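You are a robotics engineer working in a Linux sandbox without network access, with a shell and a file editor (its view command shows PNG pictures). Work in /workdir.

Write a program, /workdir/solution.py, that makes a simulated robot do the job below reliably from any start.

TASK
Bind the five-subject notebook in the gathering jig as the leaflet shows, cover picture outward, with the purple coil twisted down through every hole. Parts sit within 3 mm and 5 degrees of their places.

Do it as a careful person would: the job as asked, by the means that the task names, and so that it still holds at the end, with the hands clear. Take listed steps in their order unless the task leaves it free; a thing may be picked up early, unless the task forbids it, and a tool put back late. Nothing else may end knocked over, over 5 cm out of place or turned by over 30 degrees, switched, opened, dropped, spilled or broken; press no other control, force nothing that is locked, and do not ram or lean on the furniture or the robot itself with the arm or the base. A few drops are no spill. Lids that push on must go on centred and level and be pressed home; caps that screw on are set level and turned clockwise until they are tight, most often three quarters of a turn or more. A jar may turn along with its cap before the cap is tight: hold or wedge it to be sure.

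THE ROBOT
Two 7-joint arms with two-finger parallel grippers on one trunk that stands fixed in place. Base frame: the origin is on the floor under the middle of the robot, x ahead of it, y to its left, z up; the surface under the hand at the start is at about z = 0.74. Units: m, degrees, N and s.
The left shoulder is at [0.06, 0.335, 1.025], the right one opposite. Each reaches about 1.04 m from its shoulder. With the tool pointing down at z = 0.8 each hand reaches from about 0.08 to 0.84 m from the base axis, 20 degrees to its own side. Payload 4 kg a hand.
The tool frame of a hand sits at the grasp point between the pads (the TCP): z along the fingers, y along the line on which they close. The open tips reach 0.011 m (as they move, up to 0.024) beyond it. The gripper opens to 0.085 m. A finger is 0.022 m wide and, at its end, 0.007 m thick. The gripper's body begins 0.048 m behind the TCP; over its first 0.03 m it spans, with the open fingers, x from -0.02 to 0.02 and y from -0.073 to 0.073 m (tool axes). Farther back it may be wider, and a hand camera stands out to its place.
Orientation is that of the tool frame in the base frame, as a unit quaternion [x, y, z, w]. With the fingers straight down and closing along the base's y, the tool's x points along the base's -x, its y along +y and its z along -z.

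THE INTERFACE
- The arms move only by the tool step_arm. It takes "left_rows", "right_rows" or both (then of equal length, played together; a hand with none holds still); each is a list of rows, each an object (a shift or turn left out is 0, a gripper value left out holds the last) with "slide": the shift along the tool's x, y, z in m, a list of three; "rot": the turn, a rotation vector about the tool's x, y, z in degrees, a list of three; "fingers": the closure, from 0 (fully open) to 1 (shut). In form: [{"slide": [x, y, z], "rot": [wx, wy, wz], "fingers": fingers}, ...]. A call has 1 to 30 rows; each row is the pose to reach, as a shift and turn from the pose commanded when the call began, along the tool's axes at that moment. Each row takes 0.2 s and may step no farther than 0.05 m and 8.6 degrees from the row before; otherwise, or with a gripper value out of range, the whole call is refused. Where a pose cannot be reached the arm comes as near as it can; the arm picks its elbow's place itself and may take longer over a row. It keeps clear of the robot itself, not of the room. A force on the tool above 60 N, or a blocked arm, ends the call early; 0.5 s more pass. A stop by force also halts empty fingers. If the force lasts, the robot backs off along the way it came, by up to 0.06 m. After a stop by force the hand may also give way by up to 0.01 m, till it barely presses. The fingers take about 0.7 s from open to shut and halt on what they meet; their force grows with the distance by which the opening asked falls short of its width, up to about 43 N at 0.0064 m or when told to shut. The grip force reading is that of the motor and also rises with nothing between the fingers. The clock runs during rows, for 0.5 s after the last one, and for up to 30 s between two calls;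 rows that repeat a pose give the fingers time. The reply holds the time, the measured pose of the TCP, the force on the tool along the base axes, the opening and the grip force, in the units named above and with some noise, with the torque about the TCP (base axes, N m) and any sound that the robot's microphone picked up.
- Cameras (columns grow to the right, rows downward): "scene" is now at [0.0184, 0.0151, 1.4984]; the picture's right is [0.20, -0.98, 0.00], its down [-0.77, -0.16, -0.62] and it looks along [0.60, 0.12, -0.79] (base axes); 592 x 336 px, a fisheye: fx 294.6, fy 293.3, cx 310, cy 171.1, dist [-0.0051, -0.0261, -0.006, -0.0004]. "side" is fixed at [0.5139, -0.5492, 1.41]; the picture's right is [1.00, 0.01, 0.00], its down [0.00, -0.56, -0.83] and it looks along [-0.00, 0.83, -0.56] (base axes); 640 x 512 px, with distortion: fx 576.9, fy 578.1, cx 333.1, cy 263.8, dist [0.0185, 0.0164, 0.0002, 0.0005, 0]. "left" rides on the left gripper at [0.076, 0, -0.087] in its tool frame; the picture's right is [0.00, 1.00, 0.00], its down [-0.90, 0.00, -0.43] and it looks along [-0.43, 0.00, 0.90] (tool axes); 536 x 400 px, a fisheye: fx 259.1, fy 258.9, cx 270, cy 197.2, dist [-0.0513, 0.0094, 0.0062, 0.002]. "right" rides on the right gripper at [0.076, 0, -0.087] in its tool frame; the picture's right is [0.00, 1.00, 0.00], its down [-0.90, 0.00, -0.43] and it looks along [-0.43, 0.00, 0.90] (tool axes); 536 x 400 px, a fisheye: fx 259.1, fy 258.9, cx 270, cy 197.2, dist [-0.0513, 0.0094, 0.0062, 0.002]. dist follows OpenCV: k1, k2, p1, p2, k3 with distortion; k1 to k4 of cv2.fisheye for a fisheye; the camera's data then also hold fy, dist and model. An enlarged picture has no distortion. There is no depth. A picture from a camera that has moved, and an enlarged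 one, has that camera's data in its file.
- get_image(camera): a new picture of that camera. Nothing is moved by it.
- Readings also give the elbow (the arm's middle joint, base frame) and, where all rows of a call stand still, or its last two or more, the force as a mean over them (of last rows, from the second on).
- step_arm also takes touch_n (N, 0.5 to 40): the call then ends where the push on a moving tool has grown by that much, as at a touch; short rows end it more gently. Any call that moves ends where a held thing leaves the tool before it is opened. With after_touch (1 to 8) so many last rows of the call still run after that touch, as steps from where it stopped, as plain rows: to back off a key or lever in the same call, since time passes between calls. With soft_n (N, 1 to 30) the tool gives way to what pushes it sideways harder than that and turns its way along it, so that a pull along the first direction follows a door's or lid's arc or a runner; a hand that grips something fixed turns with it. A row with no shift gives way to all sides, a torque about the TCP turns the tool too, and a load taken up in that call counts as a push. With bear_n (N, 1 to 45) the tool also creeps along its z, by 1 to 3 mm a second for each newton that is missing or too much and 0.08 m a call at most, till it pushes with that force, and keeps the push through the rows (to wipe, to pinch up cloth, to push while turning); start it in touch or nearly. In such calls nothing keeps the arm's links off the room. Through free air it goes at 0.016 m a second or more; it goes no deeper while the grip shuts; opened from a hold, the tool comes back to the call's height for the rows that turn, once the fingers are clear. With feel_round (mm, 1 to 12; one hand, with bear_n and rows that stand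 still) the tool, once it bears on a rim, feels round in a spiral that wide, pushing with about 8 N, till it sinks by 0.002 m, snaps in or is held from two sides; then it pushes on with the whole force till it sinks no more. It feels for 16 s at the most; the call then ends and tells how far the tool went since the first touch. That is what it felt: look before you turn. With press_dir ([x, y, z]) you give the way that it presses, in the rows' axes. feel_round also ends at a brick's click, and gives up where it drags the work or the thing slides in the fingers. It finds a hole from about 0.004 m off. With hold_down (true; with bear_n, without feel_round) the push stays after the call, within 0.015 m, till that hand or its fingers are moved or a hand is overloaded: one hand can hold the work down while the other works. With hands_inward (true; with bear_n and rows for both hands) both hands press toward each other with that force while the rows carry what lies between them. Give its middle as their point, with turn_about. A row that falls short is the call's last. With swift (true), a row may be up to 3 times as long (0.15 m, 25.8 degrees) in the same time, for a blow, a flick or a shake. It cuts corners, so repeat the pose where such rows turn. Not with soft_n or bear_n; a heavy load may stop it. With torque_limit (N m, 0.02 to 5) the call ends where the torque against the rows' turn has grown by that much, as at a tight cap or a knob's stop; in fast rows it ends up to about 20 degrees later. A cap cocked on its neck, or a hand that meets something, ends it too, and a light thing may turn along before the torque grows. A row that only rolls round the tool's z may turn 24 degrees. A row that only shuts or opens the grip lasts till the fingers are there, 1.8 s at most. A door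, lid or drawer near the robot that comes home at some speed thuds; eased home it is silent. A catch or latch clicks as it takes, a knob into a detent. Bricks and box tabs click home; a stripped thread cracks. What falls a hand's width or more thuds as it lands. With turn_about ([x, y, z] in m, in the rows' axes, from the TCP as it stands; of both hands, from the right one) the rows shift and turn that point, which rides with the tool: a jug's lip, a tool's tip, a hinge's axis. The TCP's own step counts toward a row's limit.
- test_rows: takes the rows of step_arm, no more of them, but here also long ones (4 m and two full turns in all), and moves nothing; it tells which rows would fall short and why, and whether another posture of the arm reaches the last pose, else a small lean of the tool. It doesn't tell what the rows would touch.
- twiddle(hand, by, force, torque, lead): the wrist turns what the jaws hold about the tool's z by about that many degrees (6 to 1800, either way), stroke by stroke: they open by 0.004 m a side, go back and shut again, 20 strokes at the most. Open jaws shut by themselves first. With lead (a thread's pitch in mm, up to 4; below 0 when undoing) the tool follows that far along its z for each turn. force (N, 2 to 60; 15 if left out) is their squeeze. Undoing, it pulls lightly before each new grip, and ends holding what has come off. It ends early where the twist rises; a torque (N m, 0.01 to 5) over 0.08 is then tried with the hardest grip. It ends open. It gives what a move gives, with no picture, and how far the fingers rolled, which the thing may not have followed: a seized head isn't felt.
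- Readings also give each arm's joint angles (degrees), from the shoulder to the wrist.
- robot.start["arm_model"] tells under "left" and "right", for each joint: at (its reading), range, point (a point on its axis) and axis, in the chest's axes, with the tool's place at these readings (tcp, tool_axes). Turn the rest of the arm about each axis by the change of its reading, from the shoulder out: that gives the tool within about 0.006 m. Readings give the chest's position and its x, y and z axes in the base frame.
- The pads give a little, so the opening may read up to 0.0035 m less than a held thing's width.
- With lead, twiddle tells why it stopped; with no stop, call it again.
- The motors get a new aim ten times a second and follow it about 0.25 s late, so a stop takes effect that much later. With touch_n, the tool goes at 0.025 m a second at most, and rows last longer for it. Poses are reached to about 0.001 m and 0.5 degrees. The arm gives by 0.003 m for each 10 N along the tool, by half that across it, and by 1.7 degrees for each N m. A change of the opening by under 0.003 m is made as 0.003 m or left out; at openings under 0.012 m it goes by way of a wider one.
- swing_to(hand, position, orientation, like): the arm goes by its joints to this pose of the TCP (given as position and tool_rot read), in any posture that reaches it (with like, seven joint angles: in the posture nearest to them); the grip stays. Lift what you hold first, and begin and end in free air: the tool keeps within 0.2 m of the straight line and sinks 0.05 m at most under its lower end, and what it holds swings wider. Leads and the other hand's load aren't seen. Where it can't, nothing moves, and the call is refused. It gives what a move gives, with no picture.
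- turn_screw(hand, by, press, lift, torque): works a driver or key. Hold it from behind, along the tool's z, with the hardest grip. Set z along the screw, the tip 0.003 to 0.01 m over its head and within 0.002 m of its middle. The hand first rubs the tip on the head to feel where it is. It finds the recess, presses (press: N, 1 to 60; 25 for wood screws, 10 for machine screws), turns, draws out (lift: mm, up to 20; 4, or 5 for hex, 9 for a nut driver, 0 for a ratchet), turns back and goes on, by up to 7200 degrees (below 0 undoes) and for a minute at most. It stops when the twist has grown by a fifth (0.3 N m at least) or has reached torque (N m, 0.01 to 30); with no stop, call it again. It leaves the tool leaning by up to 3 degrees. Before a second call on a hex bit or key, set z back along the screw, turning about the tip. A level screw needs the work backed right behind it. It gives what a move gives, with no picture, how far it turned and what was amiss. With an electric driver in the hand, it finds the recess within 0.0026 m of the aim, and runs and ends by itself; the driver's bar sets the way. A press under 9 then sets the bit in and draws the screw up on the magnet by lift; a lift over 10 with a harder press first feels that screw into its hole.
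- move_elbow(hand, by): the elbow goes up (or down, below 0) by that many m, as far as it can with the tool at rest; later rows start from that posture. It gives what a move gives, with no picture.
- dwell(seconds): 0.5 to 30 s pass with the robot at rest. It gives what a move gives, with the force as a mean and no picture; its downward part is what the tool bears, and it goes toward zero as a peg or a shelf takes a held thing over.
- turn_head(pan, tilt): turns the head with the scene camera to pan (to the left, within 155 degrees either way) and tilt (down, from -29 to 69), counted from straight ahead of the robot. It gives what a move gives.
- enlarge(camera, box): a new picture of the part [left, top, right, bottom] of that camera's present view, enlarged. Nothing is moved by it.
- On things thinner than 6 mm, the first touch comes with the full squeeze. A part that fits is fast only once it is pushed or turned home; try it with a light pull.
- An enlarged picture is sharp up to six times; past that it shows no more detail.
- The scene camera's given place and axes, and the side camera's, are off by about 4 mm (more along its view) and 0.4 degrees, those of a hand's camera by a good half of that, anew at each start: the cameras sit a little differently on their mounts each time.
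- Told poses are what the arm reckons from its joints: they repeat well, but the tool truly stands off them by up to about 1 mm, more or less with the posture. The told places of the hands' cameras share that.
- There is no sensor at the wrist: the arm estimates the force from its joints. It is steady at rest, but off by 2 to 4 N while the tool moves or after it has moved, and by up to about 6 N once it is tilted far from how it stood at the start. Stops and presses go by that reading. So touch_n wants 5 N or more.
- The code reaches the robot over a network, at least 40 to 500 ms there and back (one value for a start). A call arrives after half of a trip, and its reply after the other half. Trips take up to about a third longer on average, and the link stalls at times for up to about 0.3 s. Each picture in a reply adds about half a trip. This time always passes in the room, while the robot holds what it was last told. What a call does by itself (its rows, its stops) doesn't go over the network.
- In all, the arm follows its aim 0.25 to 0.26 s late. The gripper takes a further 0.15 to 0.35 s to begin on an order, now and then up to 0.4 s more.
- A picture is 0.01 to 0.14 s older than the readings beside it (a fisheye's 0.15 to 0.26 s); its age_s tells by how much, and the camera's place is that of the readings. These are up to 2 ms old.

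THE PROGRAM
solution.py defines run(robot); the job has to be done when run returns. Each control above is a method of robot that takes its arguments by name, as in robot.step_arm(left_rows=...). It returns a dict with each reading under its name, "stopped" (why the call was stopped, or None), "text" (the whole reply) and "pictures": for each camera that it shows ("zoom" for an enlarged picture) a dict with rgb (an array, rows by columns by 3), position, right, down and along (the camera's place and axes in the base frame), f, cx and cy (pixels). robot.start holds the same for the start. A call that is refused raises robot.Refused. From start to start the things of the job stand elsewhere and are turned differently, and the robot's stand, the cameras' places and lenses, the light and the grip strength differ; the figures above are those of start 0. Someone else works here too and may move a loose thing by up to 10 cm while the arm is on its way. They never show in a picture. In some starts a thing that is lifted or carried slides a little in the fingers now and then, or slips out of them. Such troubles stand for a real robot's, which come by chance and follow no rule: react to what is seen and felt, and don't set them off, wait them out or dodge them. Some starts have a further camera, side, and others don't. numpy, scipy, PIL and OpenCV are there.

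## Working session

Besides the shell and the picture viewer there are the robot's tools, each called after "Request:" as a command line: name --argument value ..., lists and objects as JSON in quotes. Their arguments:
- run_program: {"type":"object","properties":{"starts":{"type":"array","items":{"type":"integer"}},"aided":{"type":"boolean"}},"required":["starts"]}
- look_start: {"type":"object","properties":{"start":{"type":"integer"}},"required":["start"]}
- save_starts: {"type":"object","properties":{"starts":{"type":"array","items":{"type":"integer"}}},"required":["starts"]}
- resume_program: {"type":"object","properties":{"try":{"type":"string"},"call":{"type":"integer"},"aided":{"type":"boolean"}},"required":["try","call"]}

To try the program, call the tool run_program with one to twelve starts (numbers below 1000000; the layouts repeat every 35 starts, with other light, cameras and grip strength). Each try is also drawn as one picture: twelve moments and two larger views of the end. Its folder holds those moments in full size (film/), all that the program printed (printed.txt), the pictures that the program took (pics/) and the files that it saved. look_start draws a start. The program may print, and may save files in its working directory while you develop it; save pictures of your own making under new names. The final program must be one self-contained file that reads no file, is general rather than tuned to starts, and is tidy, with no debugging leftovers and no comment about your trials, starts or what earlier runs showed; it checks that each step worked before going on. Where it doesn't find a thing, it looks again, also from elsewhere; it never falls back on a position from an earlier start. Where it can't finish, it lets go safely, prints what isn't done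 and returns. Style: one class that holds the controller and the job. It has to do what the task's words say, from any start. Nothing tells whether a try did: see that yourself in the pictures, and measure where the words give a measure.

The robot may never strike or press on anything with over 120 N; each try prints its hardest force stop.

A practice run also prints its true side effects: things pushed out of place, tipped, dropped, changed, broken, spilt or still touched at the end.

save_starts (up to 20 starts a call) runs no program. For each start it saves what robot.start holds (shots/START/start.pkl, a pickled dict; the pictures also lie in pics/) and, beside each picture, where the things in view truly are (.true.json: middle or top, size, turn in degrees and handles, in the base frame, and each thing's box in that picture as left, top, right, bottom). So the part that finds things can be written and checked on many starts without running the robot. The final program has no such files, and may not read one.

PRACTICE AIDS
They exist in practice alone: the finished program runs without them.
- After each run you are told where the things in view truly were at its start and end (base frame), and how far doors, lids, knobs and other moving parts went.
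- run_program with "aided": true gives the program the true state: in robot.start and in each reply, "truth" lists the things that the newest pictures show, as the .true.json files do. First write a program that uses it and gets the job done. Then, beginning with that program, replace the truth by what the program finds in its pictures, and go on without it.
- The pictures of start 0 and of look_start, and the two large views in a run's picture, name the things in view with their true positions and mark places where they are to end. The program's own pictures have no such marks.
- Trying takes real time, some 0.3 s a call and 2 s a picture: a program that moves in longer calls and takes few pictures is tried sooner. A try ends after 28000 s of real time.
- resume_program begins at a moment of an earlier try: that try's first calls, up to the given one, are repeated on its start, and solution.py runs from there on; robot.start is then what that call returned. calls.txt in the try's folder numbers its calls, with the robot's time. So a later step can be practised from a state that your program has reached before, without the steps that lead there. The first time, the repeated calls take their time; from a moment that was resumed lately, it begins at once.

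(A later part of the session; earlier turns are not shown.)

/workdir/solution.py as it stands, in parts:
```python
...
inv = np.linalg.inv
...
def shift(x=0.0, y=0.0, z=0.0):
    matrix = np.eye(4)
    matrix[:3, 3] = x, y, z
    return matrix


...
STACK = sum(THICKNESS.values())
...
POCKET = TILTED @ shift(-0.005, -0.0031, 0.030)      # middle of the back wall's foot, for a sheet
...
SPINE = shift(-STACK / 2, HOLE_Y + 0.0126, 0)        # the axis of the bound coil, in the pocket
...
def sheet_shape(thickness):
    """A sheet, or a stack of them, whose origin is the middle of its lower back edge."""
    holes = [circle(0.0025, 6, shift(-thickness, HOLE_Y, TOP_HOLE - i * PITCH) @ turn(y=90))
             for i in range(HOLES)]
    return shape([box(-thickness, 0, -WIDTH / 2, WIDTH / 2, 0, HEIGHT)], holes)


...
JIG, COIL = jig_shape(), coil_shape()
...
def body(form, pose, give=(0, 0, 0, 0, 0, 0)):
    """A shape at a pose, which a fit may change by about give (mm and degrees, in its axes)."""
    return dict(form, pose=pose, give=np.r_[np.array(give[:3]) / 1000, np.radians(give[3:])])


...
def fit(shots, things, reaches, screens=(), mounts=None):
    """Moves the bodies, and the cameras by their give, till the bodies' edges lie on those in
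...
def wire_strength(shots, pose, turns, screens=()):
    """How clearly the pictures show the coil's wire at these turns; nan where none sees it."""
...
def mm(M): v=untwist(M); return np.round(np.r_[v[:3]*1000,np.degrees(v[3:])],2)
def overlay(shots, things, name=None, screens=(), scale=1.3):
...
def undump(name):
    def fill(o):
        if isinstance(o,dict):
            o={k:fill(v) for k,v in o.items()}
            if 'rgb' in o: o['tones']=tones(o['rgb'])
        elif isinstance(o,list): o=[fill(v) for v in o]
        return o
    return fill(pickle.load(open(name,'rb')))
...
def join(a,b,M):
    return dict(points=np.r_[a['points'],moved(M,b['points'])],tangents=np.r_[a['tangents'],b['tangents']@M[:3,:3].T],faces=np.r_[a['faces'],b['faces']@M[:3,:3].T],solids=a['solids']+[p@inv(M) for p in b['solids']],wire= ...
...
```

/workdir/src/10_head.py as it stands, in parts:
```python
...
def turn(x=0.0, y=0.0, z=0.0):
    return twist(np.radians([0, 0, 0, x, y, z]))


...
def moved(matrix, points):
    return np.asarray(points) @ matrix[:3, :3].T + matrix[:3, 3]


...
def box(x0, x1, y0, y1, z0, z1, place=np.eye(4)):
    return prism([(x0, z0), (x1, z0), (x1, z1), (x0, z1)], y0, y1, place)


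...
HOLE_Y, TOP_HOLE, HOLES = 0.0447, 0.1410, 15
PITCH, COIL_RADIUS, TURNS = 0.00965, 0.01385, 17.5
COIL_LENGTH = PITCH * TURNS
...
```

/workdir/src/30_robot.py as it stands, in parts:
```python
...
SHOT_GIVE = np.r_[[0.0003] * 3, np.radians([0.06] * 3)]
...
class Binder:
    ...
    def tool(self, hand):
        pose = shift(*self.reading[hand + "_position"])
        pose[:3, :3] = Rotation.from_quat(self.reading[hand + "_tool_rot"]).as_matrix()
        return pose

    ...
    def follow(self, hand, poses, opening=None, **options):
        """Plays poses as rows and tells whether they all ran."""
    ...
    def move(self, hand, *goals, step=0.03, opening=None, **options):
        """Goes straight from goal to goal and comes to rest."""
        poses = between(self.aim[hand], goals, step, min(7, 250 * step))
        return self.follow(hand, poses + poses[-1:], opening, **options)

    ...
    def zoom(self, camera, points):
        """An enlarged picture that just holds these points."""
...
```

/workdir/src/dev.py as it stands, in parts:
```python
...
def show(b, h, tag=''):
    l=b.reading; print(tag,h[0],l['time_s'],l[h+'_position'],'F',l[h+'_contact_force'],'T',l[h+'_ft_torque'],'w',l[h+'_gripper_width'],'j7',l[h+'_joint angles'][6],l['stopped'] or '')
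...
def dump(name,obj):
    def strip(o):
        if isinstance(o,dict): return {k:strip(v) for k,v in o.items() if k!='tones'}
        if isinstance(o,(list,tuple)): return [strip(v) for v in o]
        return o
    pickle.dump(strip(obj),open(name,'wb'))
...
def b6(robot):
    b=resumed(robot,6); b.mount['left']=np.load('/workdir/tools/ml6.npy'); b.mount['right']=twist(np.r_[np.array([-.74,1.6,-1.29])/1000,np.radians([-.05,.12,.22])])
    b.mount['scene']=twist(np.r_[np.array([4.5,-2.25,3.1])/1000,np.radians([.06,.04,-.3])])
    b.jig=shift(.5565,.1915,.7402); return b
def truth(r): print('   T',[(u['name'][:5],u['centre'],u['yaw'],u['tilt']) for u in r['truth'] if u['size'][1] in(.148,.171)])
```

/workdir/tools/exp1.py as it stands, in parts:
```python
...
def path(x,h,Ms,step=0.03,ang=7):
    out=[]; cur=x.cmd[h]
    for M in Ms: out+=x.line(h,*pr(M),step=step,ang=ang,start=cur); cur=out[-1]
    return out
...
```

View /workdir/runs/008_start6/o.png

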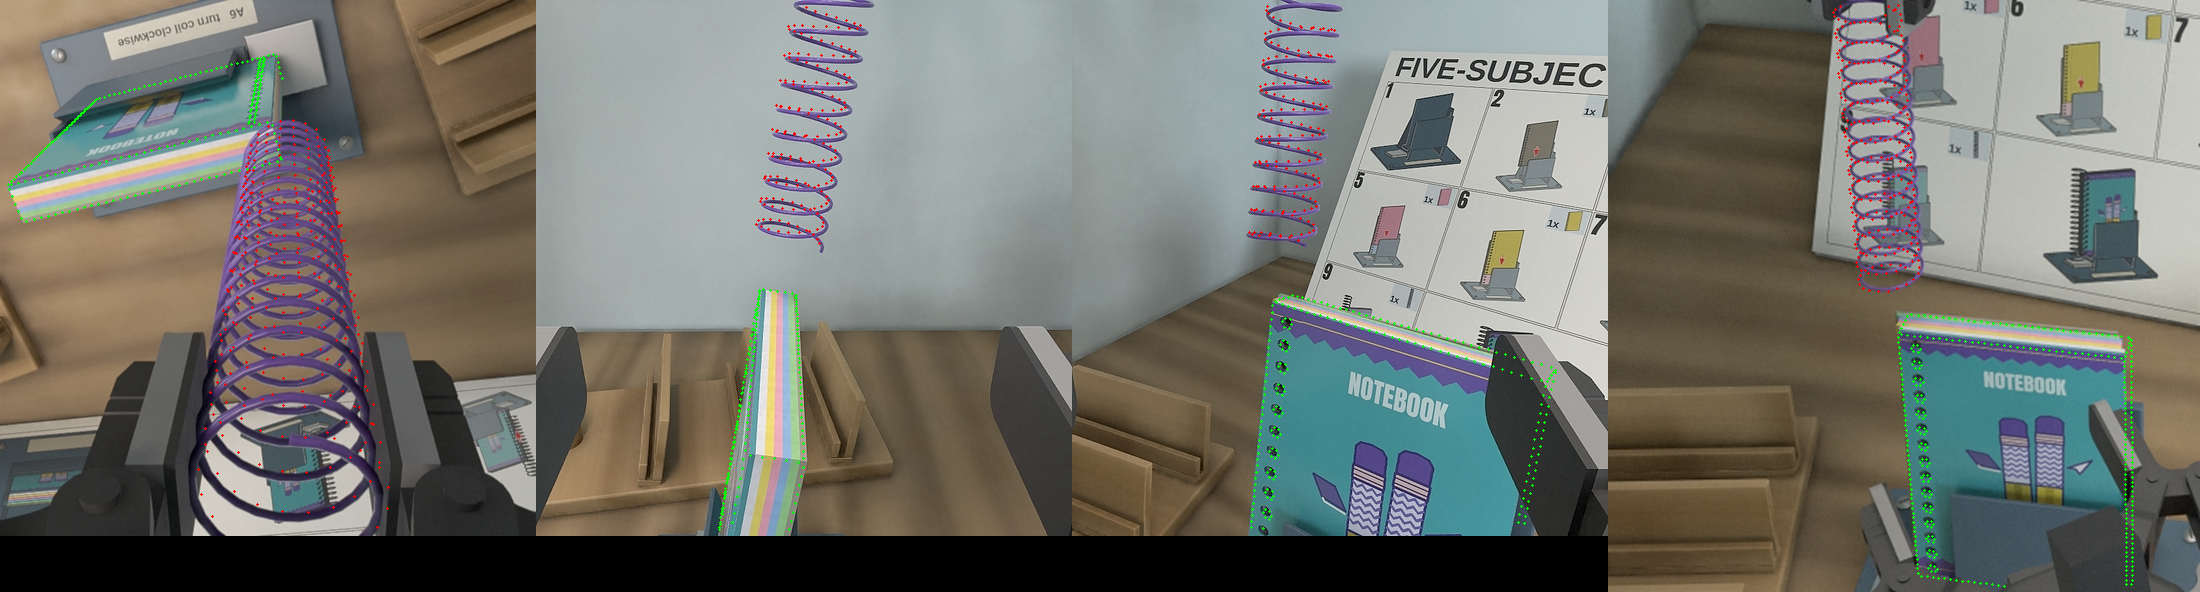

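View /workdir/runs/008_start6/film.png

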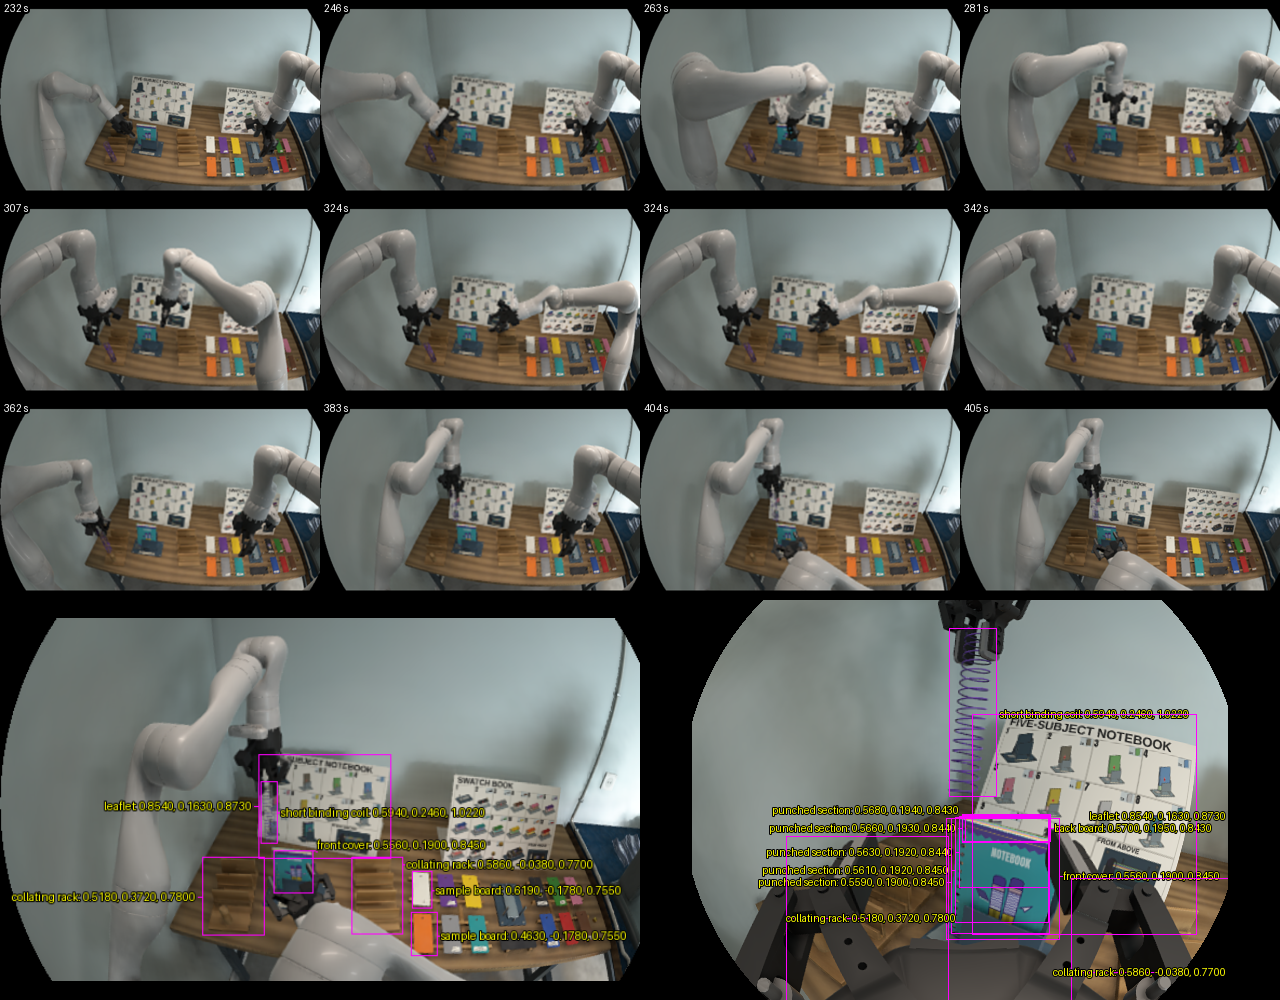

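```bash
cd /workdir; tail -22 runs/008_start6/calls.txt; cat > tools/t9.py <<'E'
import sys; sys.path.insert(0,'/workdir'); sys.path.insert(0,'/workdir/tools')
from solution import *
d=undump('/workdir/runs/008_start6/d.pkl'); s=d['s'][:2]
J=shift(.5565,.1915,.7402); S=J@POCKET@SPINE
st=body(join(JIG,sheet_shape(STACK),POCKET),J)
s[1]['give']=np.r_[[.001]*3,np.radians([.1]*3)]
c=body(COIL,d['tool']@inv(d['G']),(3,3,3,2,2,.1))
print(mm(inv(S)@c['pose']))
fit(s,[st,c],[3,2,1.5,1,.8,.6]); print(mm(inv(S)@c['pose']),c['support'],st['support'])
print('inhand',mm(inv(d['tool']@inv(d['G']))@c['pose']))
overlay(s,[c,st],'/workdir/v/a.png',scale=1.8)
tt=np.arange(-.1,.1,.01); print(np.c_[tt,wire_strength(s[1:],c['pose'],tt)].T)
E
python3 tools/t9.py
```

```text
141 329.3 s enlarge
142 342.3 s swing_to
143 348.0 s swing_to
144 349.7 s step_arm
145 351.8 s step_arm
146 353.3 s step_arm
147 354.9 s step_arm
148 356.6 s step_arm
149 358.1 s step_arm
150 360.0 s step_arm
151 362.3 s step_arm
152 364.2 s step_arm
153 382.5 s swing_to
154 383.8 s step_arm
155 384.2 s enlarge
156 393.3 s swing_to
157 394.4 s step_arm
158 394.8 s enlarge
159 402.5 s swing_to
160 403.6 s step_arm
161 404.0 s enlarge
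162 404.6 s enlarge
[ -0.48   0.33 170.06   0.15   0.06 -19.91]
[  0.67  -1.14 169.19   0.09   0.03 -19.91] 0.83984375 0.855072463768116
inhand [ 1.59 -0.99 -0.87 -0.05 -0.04  0.  ]
[[-0.1    -0.09   -0.08   -0.07   -0.06   -0.05   -0.04   -0.03   -0.02   -0.01   -0.      0.01    0.02    0.03    0.04    0.05    0.06    0.07    0.08    0.09  ]
 [ 0.0053  0.005   0.0015 -0.0009 -0.0018 -0.      0.0103  0.0463  0.1317  0.2556  0.361   0.4     0.4     0.4     0.4     0.4     0.4     0.4     0.4     0.4   ]]
```

View /workdir/v/a.png

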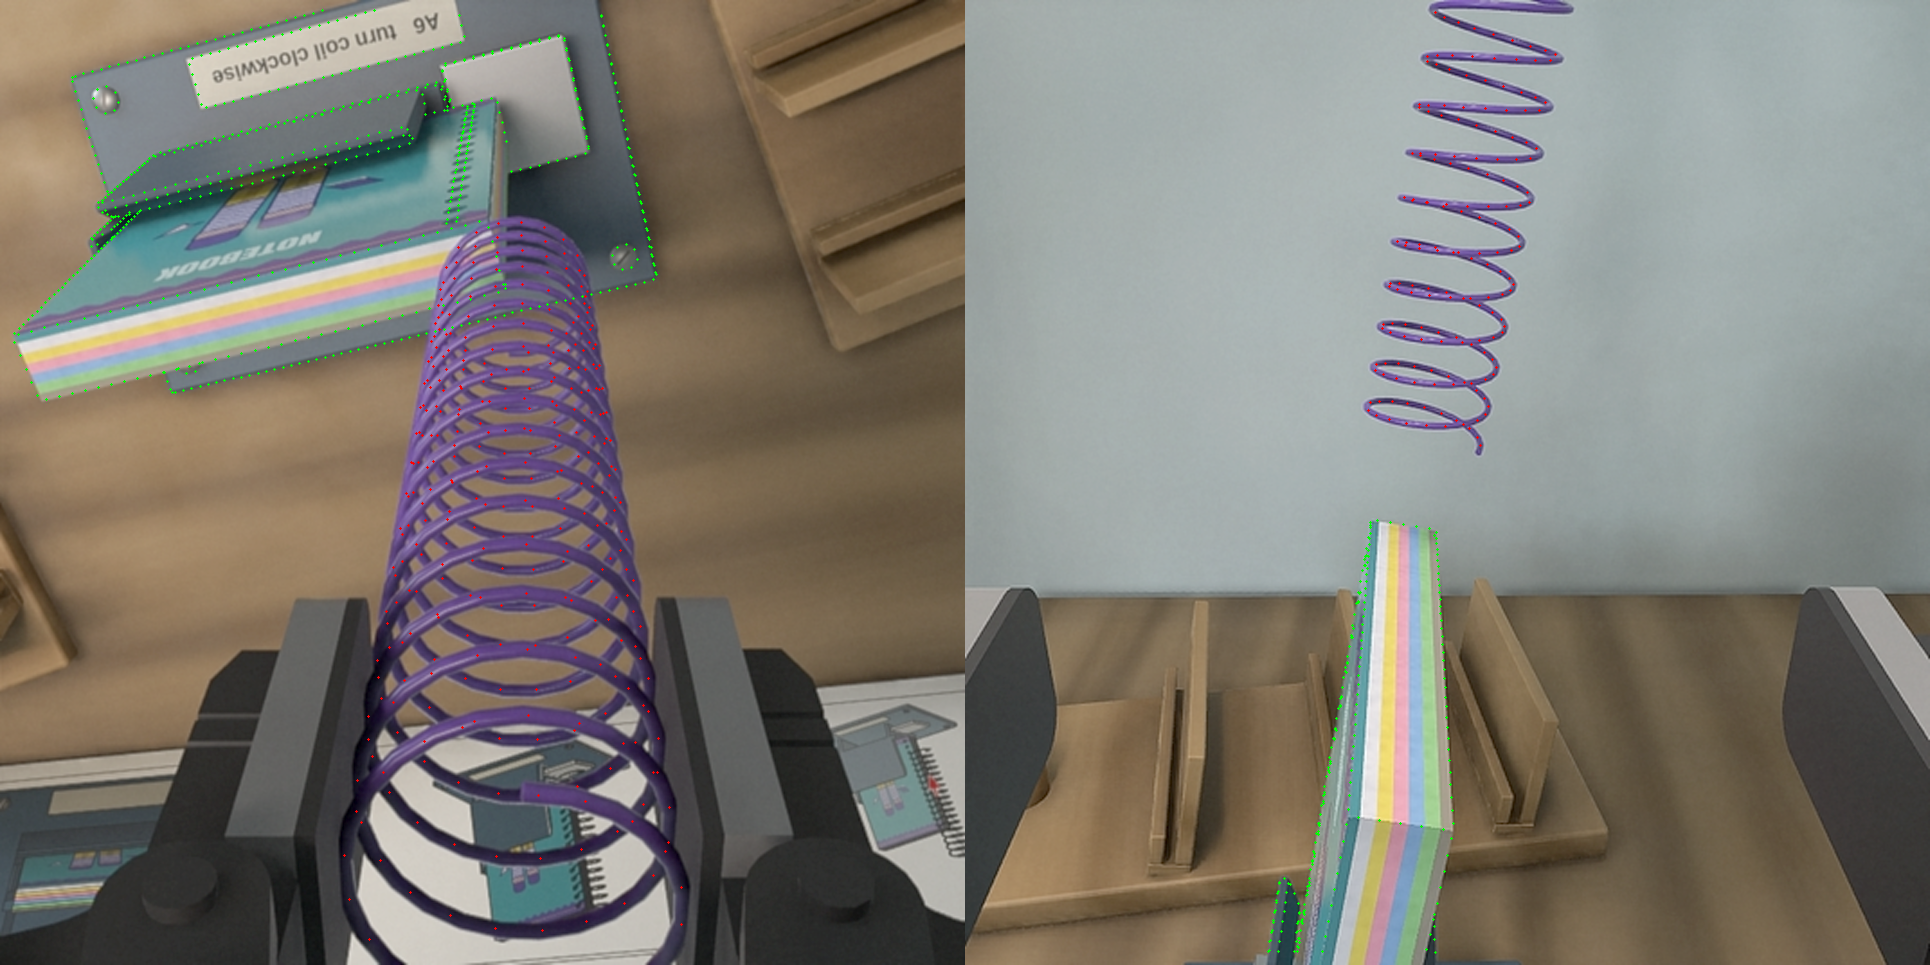

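```bash
cd /workdir; sed -i 's/PITCH, COIL_RADIUS, TURNS = 0.00965, 0.01385, 17.5/PITCH, COIL_RADIUS, TURNS = 0.00967, 0.01395, 17.5/' src/10_head.py
cat > src/x3.py <<'E'
def track(a): return shift(z=TOP_HOLE+(a+90)/360*PITCH)@turn(z=a)
def run(robot):
    b=b6(robot); h='left'; b.lens['scene']=b.lens['scene']
    d=undump('/workdir/runs/008_start6/d.pkl'); b.aim[h]=d['aim']
    S=b.jig@POCKET@SPINE; F=join(JIG,sheet_shape(STACK),POCKET)
    H=inv(d['G'])@shift(.00159,-.00099,-.00087)   # coil in tool
    ims=[]
    def measure(a,save=False):
        s=[b.zoom(h,moved(S,box(-.03,.03,-.05,.03,.05,.22))),b.zoom('right',moved(S,box(-.02,.02,-.02,.02,.12,.19)))]
        for x in s: x['give']=np.r_[[.0015]*3,np.radians([.1]*3)]
        st=body(F,b.jig); fit(s,[st],[2,1.2,.8]); c=body(COIL,b.tool(h)@H,(2,2,2,1,1,.1))
        for x in s: x['give']=SHOT_GIVE*.01
        fit(s,[c],[2,1.2,.8,.6],screens=[st])
        e=inv(S@track(a))@c['pose']; ew=turn(z=a)@e@turn(z=-a)
        print('a',a,'err',mm(ew),'tool',mm(turn(z=a)@inv(S@track(a))@b.tool(h)@H@turn(z=-a)),round(c['support'],2),round(st['support'],2),b.reading['left_contact_force'],b.reading['left_ft_torque'],b.reading['left_joint angles'][6])
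        if save: ims.extend(s)
        return ew
    off=np.zeros(3)
    def goal(a,up=0): return S@shift(*off)@shift(z=up)@track(a)@inv(H)
    b.move(h,goal(-20,.012),step=.005); e=measure(-20); 
    b.move(h,goal(-20),step=.003); e=measure(-20); off-=e[:3,3]
    b.move(h,goal(-40)); e=measure(-40); off-=e[:3,3]*.7
    b.move(h,goal(-46)); e=measure(-46,True); off-=e[:3,3]*.5
    a=-46
    for n in(-60,-75,-90,-110,-130,-180,-240,-300,-350):
        b.follow(h,[goal(x) for x in np.linspace(a,n,int((a-n)/4)+2)[1:]]+[goal(n)]); a=n; show(b,h); e=measure(a,a in(-90,-130,-350)); truth(robot.get_image(camera='scene'))
    cv2.imwrite('o.png',np.concatenate([np.concatenate([x['rgb'][:,:,::-1] for x in ims[k::2]],1) for k in(0,1)],0))
    dump('d.pkl',dict(H=H,off=off,aim=b.aim[h]))
E
cd src; cat 10_head.py 20_vision.py 30_robot.py dev.py x3.py > ../solution.py
```

```text
(no output)
```

Request:
resume_program --try "runs/008_start6" --call 158 --aided true

```text
start 6: the program ran to its end; ended at 450 s after 48 calls; force stops 0; side effects: nb coil is still touched; picture: runs/009_start6/film.png
truly, at the start (base frame, m): back board middle [0.565, -0.041, 0.829], turned -82.0 degrees; punched section middle [0.619, 0.389, 0.829], turned -81.0 degrees; punched section middle [0.688, -0.024, 0.829], turned -82.0 degrees; punched section middle [0.497, 0.369, 0.829], turned -81.0 degrees; punched section middle [0.504, -0.05, 0.829], turned -82.0 degrees; punched section middle [0.627, -0.032, 0.829], turned -82.0 degrees; front cover middle [0.559, 0.379, 0.829], turned -81.0 degrees; short binding coil middle [0.422, 0.357, 0.837], turned -81.0 degrees; collating rack middle [0.518, 0.372, 0.78], turned -81.0 degrees; sample board middle [0.463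, -0.178, 0.755], turned -90.0 degrees; collating rack middle [0.586, -0.038, 0.77], turned -82.0 degrees; sample board middle [0.463, -0.26, 0.755], turned -90.0 degrees; sample board middle [0.619, -0.178, 0.755], turned -91.0 degrees; drying rack middle [0.541, -0.26, 0.747], turned -90.0 degrees; sample board middle [0.619, -0.26, 0.755], turned -89.0 degrees; sample board middle [0.463, -0.342, 0.755], turned -91.0 degrees
truly, at the end (base frame, m): back board middle [0.569, 0.189, 0.843], turned -92.0 degrees; punched section middle [0.567, 0.189, 0.844], turned -92.0 degrees; punched section middle [0.565, 0.189, 0.844], turned -92.0 degrees; punched section middle [0.563, 0.189, 0.844], turned -92.0 degrees; punched section middle [0.561, 0.19, 0.845], turned -92.0 degrees; punched section middle [0.558, 0.191, 0.845], turned -92.0 degrees; front cover middle [0.556, 0.194, 0.846], turned -91.0 degrees; short binding coil middle [0.591, 0.247, 0.991], turned 67.0 degrees; collating rack middle [0.586, -0.038, 0.77], turned -82.0 degrees; leaflet middle [0.854, 0.163, 0.873], turned -97.0 degrees; collating rack middle [0.518, 0.372, 0.78], turned -81.0 degrees; sample board middle [0.619, -0.178, 0.755], turned -91.0 degrees; sample board middle [0.463, -0.178, 0.755], turned -90.0 degrees; sample board middle [0.619, -0.26, 0.755], turned -89.0 degrees; drying rack middle [0.541, -0.26, 0.747], turned -90.0 degrees; sample board middle [0.463, -0.26, 0.755], turned -90.0 degrees
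90.0, 80), ('front', [0.556, 0.189, 0.845], -90.0, 80), ('short', [0.59, 0.246, 0.992], 142.0, 96)]
 l 430.3 [0.6026, 0.2444, 1.0635] F [-0.6, 0.9, 0.1] T [0.33, -0.26, 0.15] w 0.0296 j7 -24.0 
a -180 err [ 1.04 -1.23  1.23  0.14  0.13  0.25] tool [ 0.14 -0.33  0.07 -0.01  0.12  0.25] 0.71 0.71 [-0.6, 0.9, 0.1] [0.33, -0.26, 0.15] -24.0
   T [('back ', [0.57, 0.189, 0.843], -90.0, 80), ('punch', [0.567, 0.189, 0.844], -90.0, 80), ('punch', [0.564, 0.189, 0.845], -90.0, 81), ('punch', [0.562, 0.189, 0.845], -90.0, 81), ('punch', [0.559, 0.189, 0.845], -90.0, 81), ('punch', [0.557, 0.19, 0.845], -90.0, 81), ('front', [0.554, 0.191, 0.846], -90.0, 81), ('short', [0.59, 0.245, 0.992], 92.0, 100)]
 l 436.5 [0.6012, 0.244, 1.0628] F [2.0, 2.2, 3.1] T [0.13, -0.29, 0.54] w 0.0296 j7 31.9 
a -240 err [ 2.65  0.62  0.1  -0.12 -0.96  0.6 ] tool [ 1.52  0.16  0.75 -0.01 -0.25  0.6 ] 0.3 0.8 [2.0, 2.2, 3.1] [0.13, -0.29, 0.54] 31.9
   T [('back ', [0.57, 0.189, 0.843], -90.0, 80), ('punch', [0.568, 0.189, 0.844], -91.0, 80), ('punch', [0.565, 0.189, 0.845], -91.0, 81), ('punch', [0.563, 0.189, 0.844], -90.0, 81), ('punch', [0.56, 0.19, 0.845], -90.0, 81), ('punch', [0.558, 0.19, 0.845], -91.0, 81), ('front', [0.556, 0.193, 0.846], -91.0, 81), ('short', [0.592, 0.244, 0.991], 68.0, 99)]
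 l 442.8 [0.5988, 0.2438, 1.0614] F [1.4, -0.8, 0.0] T [0.07, -0.02, 0.4] w 0.0296 j7 87.7 
a -300 err [ 0.92 -0.95  0.34  0.74 -1.14  0.66] tool [ 1.05 -1.69  0.57 -0.25 -0.26  0.66] 0.67 0.69 [1.4, -0.8, 0.0] [0.07, -0.02, 0.4] 87.7
   T [('back ', [0.57, 0.189, 0.843], -91.0, 80), ('punch', [0.568, 0.189, 0.844], -91.0, 80), ('punch', [0.566, 0.189, 0.844], -91.0, 80), ('punch', [0.561, 0.189, 0.845], -91.0, 82), ('punch', [0.559, 0.189, 0.845], -91.0, 82), ('punch', [0.557, 0.19, 0.845], -91.0, 82), ('front', [0.554, 0.193, 0.846], -90.0, 82), ('short', [0.589, 0.245, 0.991], 68.0, 98)]
 l 448.3 [0.5986, 0.2458, 1.0602] F [-1.7, 1.1, -0.6] T [-0.32, -0.45, 0.44] w 0.0296 j7 135.6 
a -350 err [ 0.81 -0.93  0.47 -0.37 -0.26  0.08] tool [-0.45 -0.54  0.68  0.02  0.32  0.08] 0.33 0.64 [-1.7, 1.1, -0.6] [-0.32, -0.45, 0.44] 135.6
   T [('back ', [0.569, 0.189, 0.843], -92.0, 80), ('punch', [0.567, 0.189, 0.844], -92.0, 80), ('punch', [0.565, 0.189, 0.844], -92.0, 80), ('punch', [0.563, 0.189, 0.844], -92.0, 80), ('punch', [0.561, 0.19, 0.845], -92.0, 80), ('punch', [0.558, 0.191, 0.845], -92.0, 80), ('front', [0.556, 0.194, 0.846], -91.0, 81), ('short', [0.591, 0.247, 0.991], 67.0, 97)]
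```

```bash
cd /workdir; cat runs/009_start6/printed.txt | cut -c1-420
```

```text
a -20 err [-1.24  0.8  11.93  0.12 -0.05 -0.02] tool [-0.61  0.28 11.76  0.17  0.03 -0.02] 0.81 0.85 [2.3, 1.0, -0.6] [-0.1, 0.34, 0.13] -173.5
a -20 err [-0.85  0.44  0.33  0.11 -0.08 -0.03] tool [ 0.26 -0.05  0.49  0.15 -0.08 -0.03] 0.82 0.84 [1.7, 1.6, 0.4] [-0.21, 0.22, 0.22] -173.4
a -40 err [ 0.03 -0.89 -0.3  -0.12 -0.02  0.08] tool [ 0.8  -1.27 -0.32 -0.07  0.09  0.08] 0.81 0.83 [0.3, 0.7, 0.4] [-0.12, -0.06, 0.26] -154.6
a -46 err [ 0.57  0.81  0.15  0.06 -0.09 -0.08] tool [ 0.91  0.27 -0.13  0.22  0.05 -0.08] 0.81 0.82 [-0.8, 0.8, 0.5] [-0.2, -0.23, 0.19] -148.7
 l 408.7 [0.6013, 0.2473, 1.0669] F [0.8, 0.6, 1.3] T [-0.21, -0.11, 0.11] w 0.0296 j7 -136.4 
a -60 err [ 0.3  -1.   -0.25 -0.27 -0.06 -0.03] tool [ 0.53 -0.7  -0.03 -0.16 -0.15 -0.03] 0.85 0.79 [0.8, 0.6, 1.3] [-0.21, -0.11, 0.11] -136.4
   T [('back ', [0.57, 0.19, 0.843], -90.0, 80), ('punch', [0.568, 0.19, 0.843], -90.0, 80), ('punch', [0.566, 0.19, 0.844], -90.0, 80), ('punch', [0.563, 0.19, 0.844], -90.0, 80), ('punch', [0.561, 0.19, 0.845], -90.0, 80), ('punch', [0.559, 0.19, 0.845], -90.0, 80), ('front', [0.556, 0.189, 0.845], -90.0, 80), ('short', [0.59, 0.246, 0.994], -148.0, 85)]
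 l 412.5 [0.6027, 0.2474, 1.0663] F [-0.3, 0.5, 1.1] T [-0.22, -0.31, 0.15] w 0.0296 j7 -122.4 
a -75 err [ 0.77  0.61  0.09 -0.03  0.14  0.3 ] tool [1.08 0.32 0.02 0.15 0.02 0.3 ] 0.85 0.74 [-0.3, 0.5, 1.1] [-0.22, -0.31, 0.15] -122.4
   T [('back ', [0.57, 0.19, 0.843], -90.0, 80), ('punch', [0.568, 0.19, 0.843], -90.0, 80), ('punch', [0.566, 0.19, 0.844], -90.0, 80), ('punch', [0.563, 0.19, 0.844], -90.0, 80), ('punch', [0.561, 0.19, 0.845], -90.0, 80), ('punch', [0.559, 0.19, 0.845], -90.0, 80), ('front', [0.556, 0.189, 0.845], -90.0, 80), ('short', [0.59, 0.247, 0.994], -162.0, 87)]
 l 416.2 [0.6023, 0.2469, 1.0663] F [0.5, 0.4, 1.6] T [-0.24, -0.15, 0.33] w 0.0296 j7 -108.3 
a -90 err [ 0.94  0.15  0.31  0.02 -0.04  0.28] tool [ 0.97 -0.15  0.35  0.09 -0.25  0.28] 0.84 0.75 [0.5, 0.4, 1.6] [-0.24, -0.15, 0.33] -108.3
   T [('back ', [0.57, 0.19, 0.843], -90.0, 80), ('punch', [0.568, 0.189, 0.843], -90.0, 80), ('punch', [0.566, 0.189, 0.844], -90.0, 80), ('punch', [0.563, 0.19, 0.844], -90.0, 80), ('punch', [0.561, 0.19, 0.845], -90.0, 80), ('punch', [0.559, 0.19, 0.845], -90.0, 80), ('front', [0.556, 0.189, 0.845], -90.0, 80), ('short', [0.59, 0.247, 0.994], -178.0, 89)]
 l 420.5 [0.6028, 0.2465, 1.0654] F [1.0, 1.8, 1.2] T [-0.36, 0.07, 0.18] w 0.0296 j7 -89.1 
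a -110 err [ 0.97 -0.01  0.22  0.13  0.12  0.06] tool [ 0.75 -0.48  0.09 -0.04 -0.11  0.06] 0.85 0.83 [1.0, 1.8, 1.2] [-0.36, 0.07, 0.18] -89.1
   T [('back ', [0.57, 0.19, 0.843], -90.0, 80), ('punch', [0.568, 0.189, 0.843], -90.0, 80), ('punch', [0.566, 0.189, 0.844], -90.0, 80), ('punch', [0.563, 0.189, 0.844], -90.0, 80), ('punch', [0.561, 0.189, 0.845], -90.0, 80), ('punch', [0.558, 0.19, 0.845], -90.0, 80), ('front', [0.556, 0.189, 0.845], -90.0, 80), ('short', [0.59, 0.246, 0.993], 162.0, 93)]
 l 424.8 [0.6028, 0.2463, 1.0643] F [0.8, -1.3, -2.1] T [0.12, 0.05, 0.12] w 0.0296 j7 -70.2 
a -130 err [ 1.   -0.7  -0.06  0.06 -0.08 -0.01] tool [ 0.45 -0.32 -0.45 -0.12 -0.04 -0.01] 0.87 0.81 [0.8, -1.3, -2.1] [0.12, 0.05, 0.12] -70.2
   T [('back ', [0.57, 0.19, 0.843], -90.0, 80), ('punch', [0.568, 0.189, 0.843], -90.0, 80), ('punch', [0.566, 0.189, 0.844], -90.0, 80), ('punch', [0.563, 0.189, 0.844], -90.0, 80), ('punch', [0.561, 0.189, 0.845], -90.0, 80), ('punch', [0.558, 0.19, 0.845], -90.0, 80), ('front', [0.556, 0.189, 0.845], -90.0, 80), ('short', [0.59, 0.246, 0.992], 142.0, 96)]
 l 430.3 [0.6026, 0.2444, 1.0635] F [-0.6, 0.9, 0.1] T [0.33, -0.26, 0.15] w 0.0296 j7 -24.0 
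a -180 err [ 1.04 -1.23  1.23  0.14  0.13  0.25] tool [ 0.14 -0.33  0.07 -0.01  0.12  0.25] 0.71 0.71 [-0.6, 0.9, 0.1] [0.33, -0.26, 0.15] -24.0
   T [('back ', [0.57, 0.189, 0.843], -90.0, 80), ('punch', [0.567, 0.189, 0.844], -90.0, 80), ('punch', [0.564, 0.189, 0.845], -90.0, 81), ('punch', [0.562, 0.189, 0.845], -90.0, 81), ('punch', [0.559, 0.189, 0.845], -90.0, 81), ('punch', [0.557, 0.19, 0.845], -90.0, 81), ('front', [0.554, 0.191, 0.846], -90.0, 81), ('short', [0.59, 0.245, 0.992], 92.0, 100)]
 l 436.5 [0.6012, 0.244, 1.0628] F [2.0, 2.2, 3.1] T [0.13, -0.29, 0.54] w 0.0296 j7 31.9 
a -240 err [ 2.65  0.62  0.1  -0.12 -0.96  0.6 ] tool [ 1.52  0.16  0.75 -0.01 -0.25  0.6 ] 0.3 0.8 [2.0, 2.2, 3.1] [0.13, -0.29, 0.54] 31.9
   T [('back ', [0.57, 0.189, 0.843], -90.0, 80), ('punch', [0.568, 0.189, 0.844], -91.0, 80), ('punch', [0.565, 0.189, 0.845], -91.0, 81), ('punch', [0.563, 0.189, 0.844], -90.0, 81), ('punch', [0.56, 0.19, 0.845], -90.0, 81), ('punch', [0.558, 0.19, 0.845], -91.0, 81), ('front', [0.556, 0.193, 0.846], -91.0, 81), ('short', [0.592, 0.244, 0.991], 68.0, 99)]
 l 442.8 [0.5988, 0.2438, 1.0614] F [1.4, -0.8, 0.0] T [0.07, -0.02, 0.4] w 0.0296 j7 87.7 
a -300 err [ 0.92 -0.95  0.34  0.74 -1.14  0.66] tool [ 1.05 -1.69  0.57 -0.25 -0.26  0.66] 0.67 0.69 [1.4, -0.8, 0.0] [0.07, -0.02, 0.4] 87.7
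   T [('back ', [0.57, 0.189, 0.843], -91.0, 80), ('punch', [0.568, 0.189, 0.844], -91.0, 80), ('punch', [0.566, 0.189, 0.844], -91.0, 80), ('punch', [0.561, 0.189, 0.845], -91.0, 82), ('punch', [0.559, 0.189, 0.845], -91.0, 82), ('punch', [0.557, 0.19, 0.845], -91.0, 82), ('front', [0.554, 0.193, 0.846], -90.0, 82), ('short', [0.589, 0.245, 0.991], 68.0, 98)]
 l 448.3 [0.5986, 0.2458, 1.0602] F [-1.7, 1.1, -0.6] T [-0.32, -0.45, 0.44] w 0.0296 j7 135.6 
a -350 err [ 0.81 -0.93  0.47 -0.37 -0.26  0.08] tool [-0.45 -0.54  0.68  0.02  0.32  0.08] 0.33 0.64 [-1.7, 1.1, -0.6] [-0.32, -0.45, 0.44] 135.6
   T [('back ', [0.569, 0.189, 0.843], -92.0, 80), ('punch', [0.567, 0.189, 0.844], -92.0, 80), ('punch', [0.565, 0.189, 0.844], -92.0, 80), ('punch', [0.563, 0.189, 0.844], -92.0, 80), ('punch', [0.561, 0.19, 0.845], -92.0, 80), ('punch', [0.558, 0.191, 0.845], -92.0, 80), ('front', [0.556, 0.194, 0.846], -91.0, 81), ('short', [0.591, 0.247, 0.991], 67.0, 97)]
```

View /workdir/runs/009_start6/o.png

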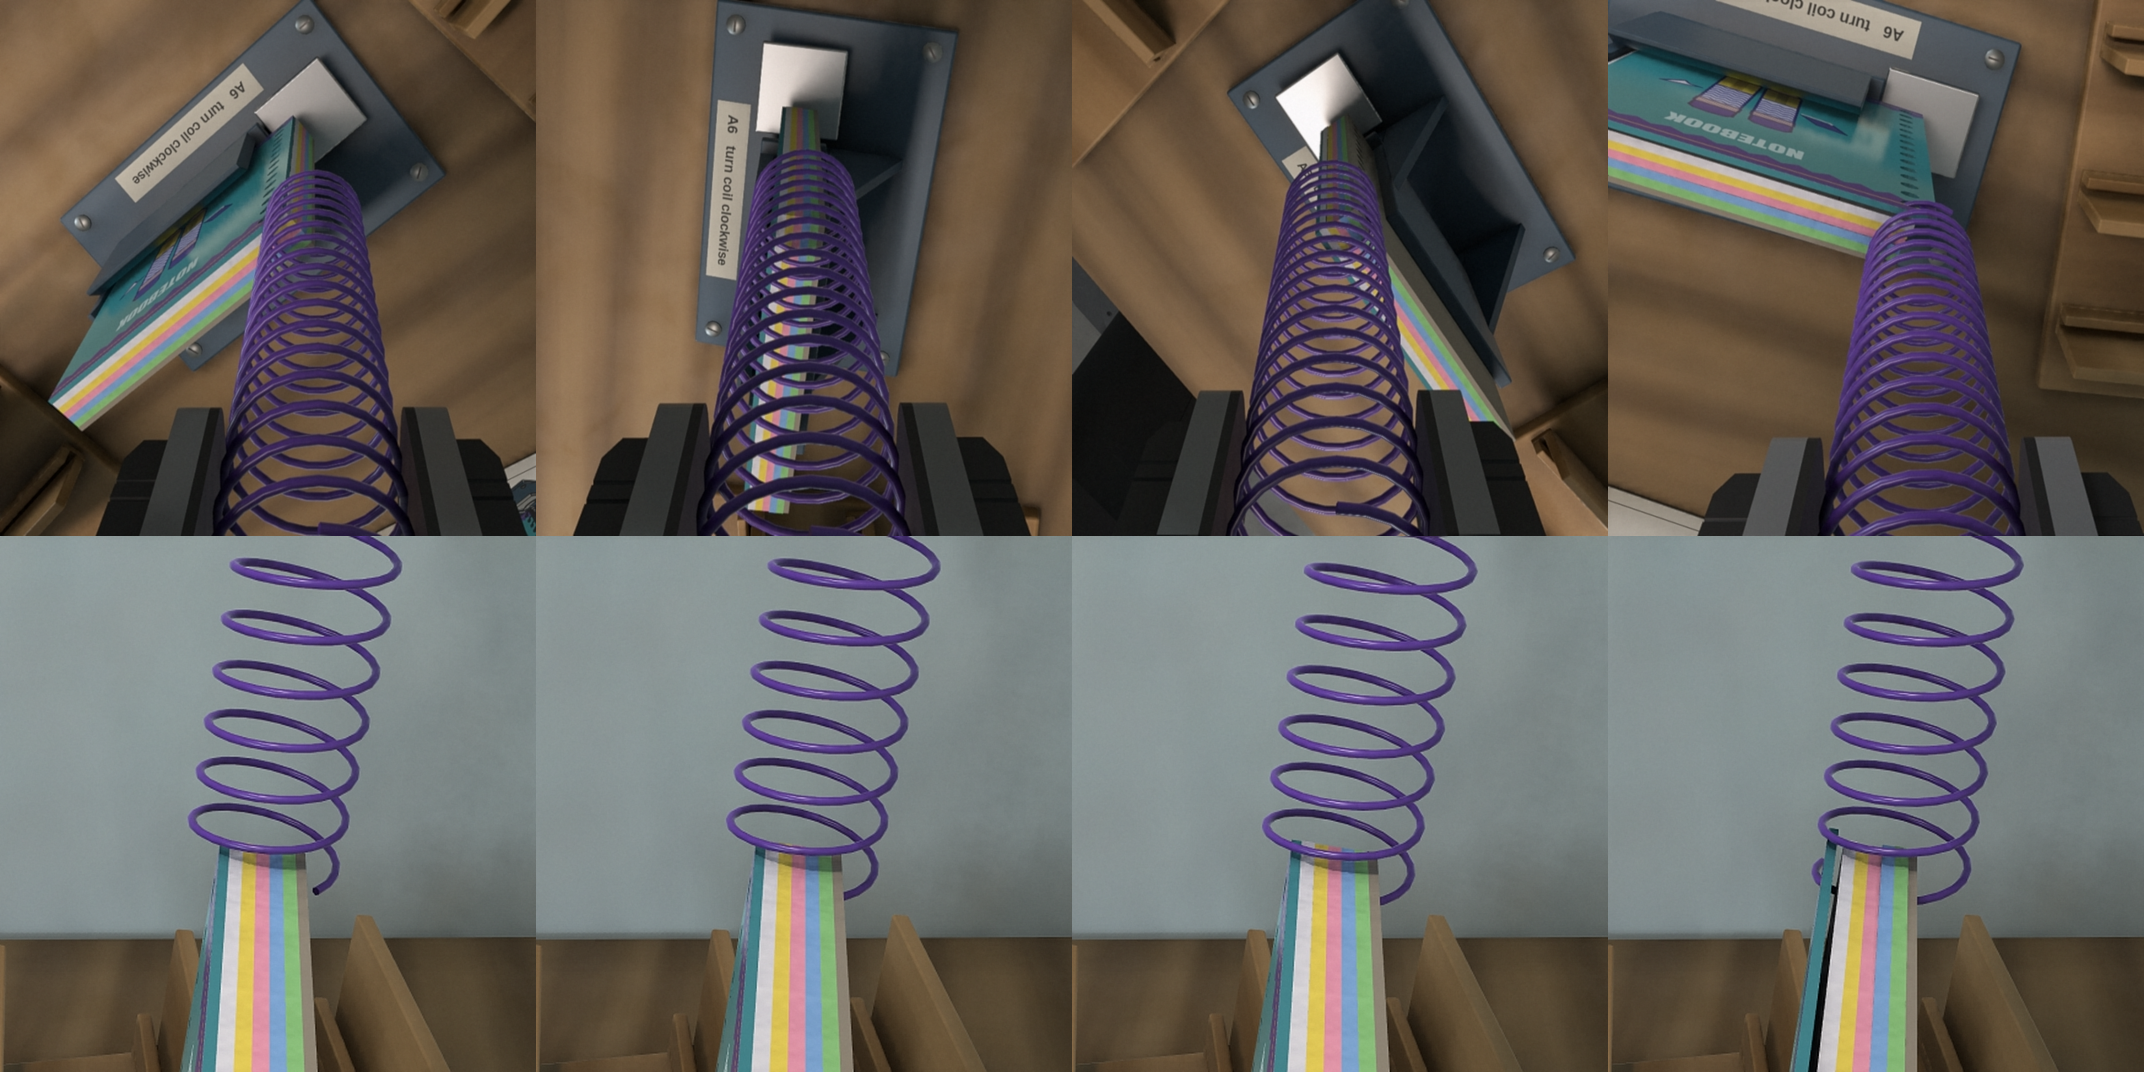

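```bash
cd /workdir; tail -49 runs/009_start6/calls.txt | tr '\n' ';'
cat > src/x4.py <<'E'
def track(a): return shift(z=TOP_HOLE+(a+90)/360*PITCH)@turn(z=a)
def tr(r): print('   T',' '.join('(%d %d %d|%d %d)'%(u['centre'][0]*1000+.5-550,u['centre'][1]*1000+.5-189,u['centre'][2]*1000+.5-843,u['yaw']+90,u['tilt']) for u in r['truth'] if u['size'][1] in(.148,.171)))
def run(robot):
    b=b6(robot); h='left'
    d=undump('/workdir/runs/009_start6/d.pkl'); H,off=d['H'],d['off']
    S=b.jig@POCKET@SPINE; ims=[]
    def goal(a,up=0): return S@shift(*off)@shift(z=up)@track(a)@inv(H)
    a=-110; b.aim[h]=goal(a)
    for n in(-125,-135,-145,-155,-165,-180,-195,-210):
        b.follow(h,[goal(x) for x in np.linspace(a,n,int((a-n)/4)+2)[1:]]+[goal(n)]); a=n; show(b,h,str(a)); 
        ims.append(b.zoom('right',moved(S,box(-.015,.015,-.015,.015,.135,.15)))['rgb']); tr(robot.get_image(camera='scene'))
    cv2.imwrite('o.png',np.concatenate([np.concatenate(ims[k*4:k*4+4],1) for k in(0,1)],0)[:,:,::-1])
E
cd src; cat 10_head.py 20_vision.py 30_robot.py dev.py x4.py > ../solution.py
```

```text
158 394.8 s enlarge;159 396.7 s step_arm;160 397.1 s enlarge;161 397.8 s enlarge;162 399.9 s step_arm;163 400.4 s enlarge;164 401.0 s enlarge;165 402.9 s step_arm;166 403.3 s enlarge;167 403.9 s enlarge;168 405.4 s step_arm;169 405.8 s enlarge;170 406.5 s enlarge;171 408.7 s step_arm;172 409.1 s enlarge;173 409.7 s enlarge;174 410.4 s get_image;175 412.5 s step_arm;176 412.9 s enlarge;177 413.4 s enlarge;178 414.1 s get_image;179 416.2 s step_arm;180 416.6 s enlarge;181 417.3 s enlarge;182 418.0 s get_image;183 420.5 s step_arm;184 420.9 s enlarge;185 421.6 s enlarge;186 422.2 s get_image;187 424.8 s step_arm;188 425.1 s enlarge;189 425.8 s enlarge;190 426.4 s get_image;191 430.3 s step_arm;192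 430.7 s enlarge;193 431.3 s enlarge;194 432.0 s get_image;195 436.5 s step_arm;196 437.0 s enlarge;197 437.6 s enlarge;198 438.3 s get_image;199 442.8 s step_arm;200 443.1 s enlarge;201 443.8 s enlarge;202 444.4 s get_image;203 448.3 s step_arm;204 448.7 s enlarge;205 449.3 s enlarge;206 449.9 s get_image;
```

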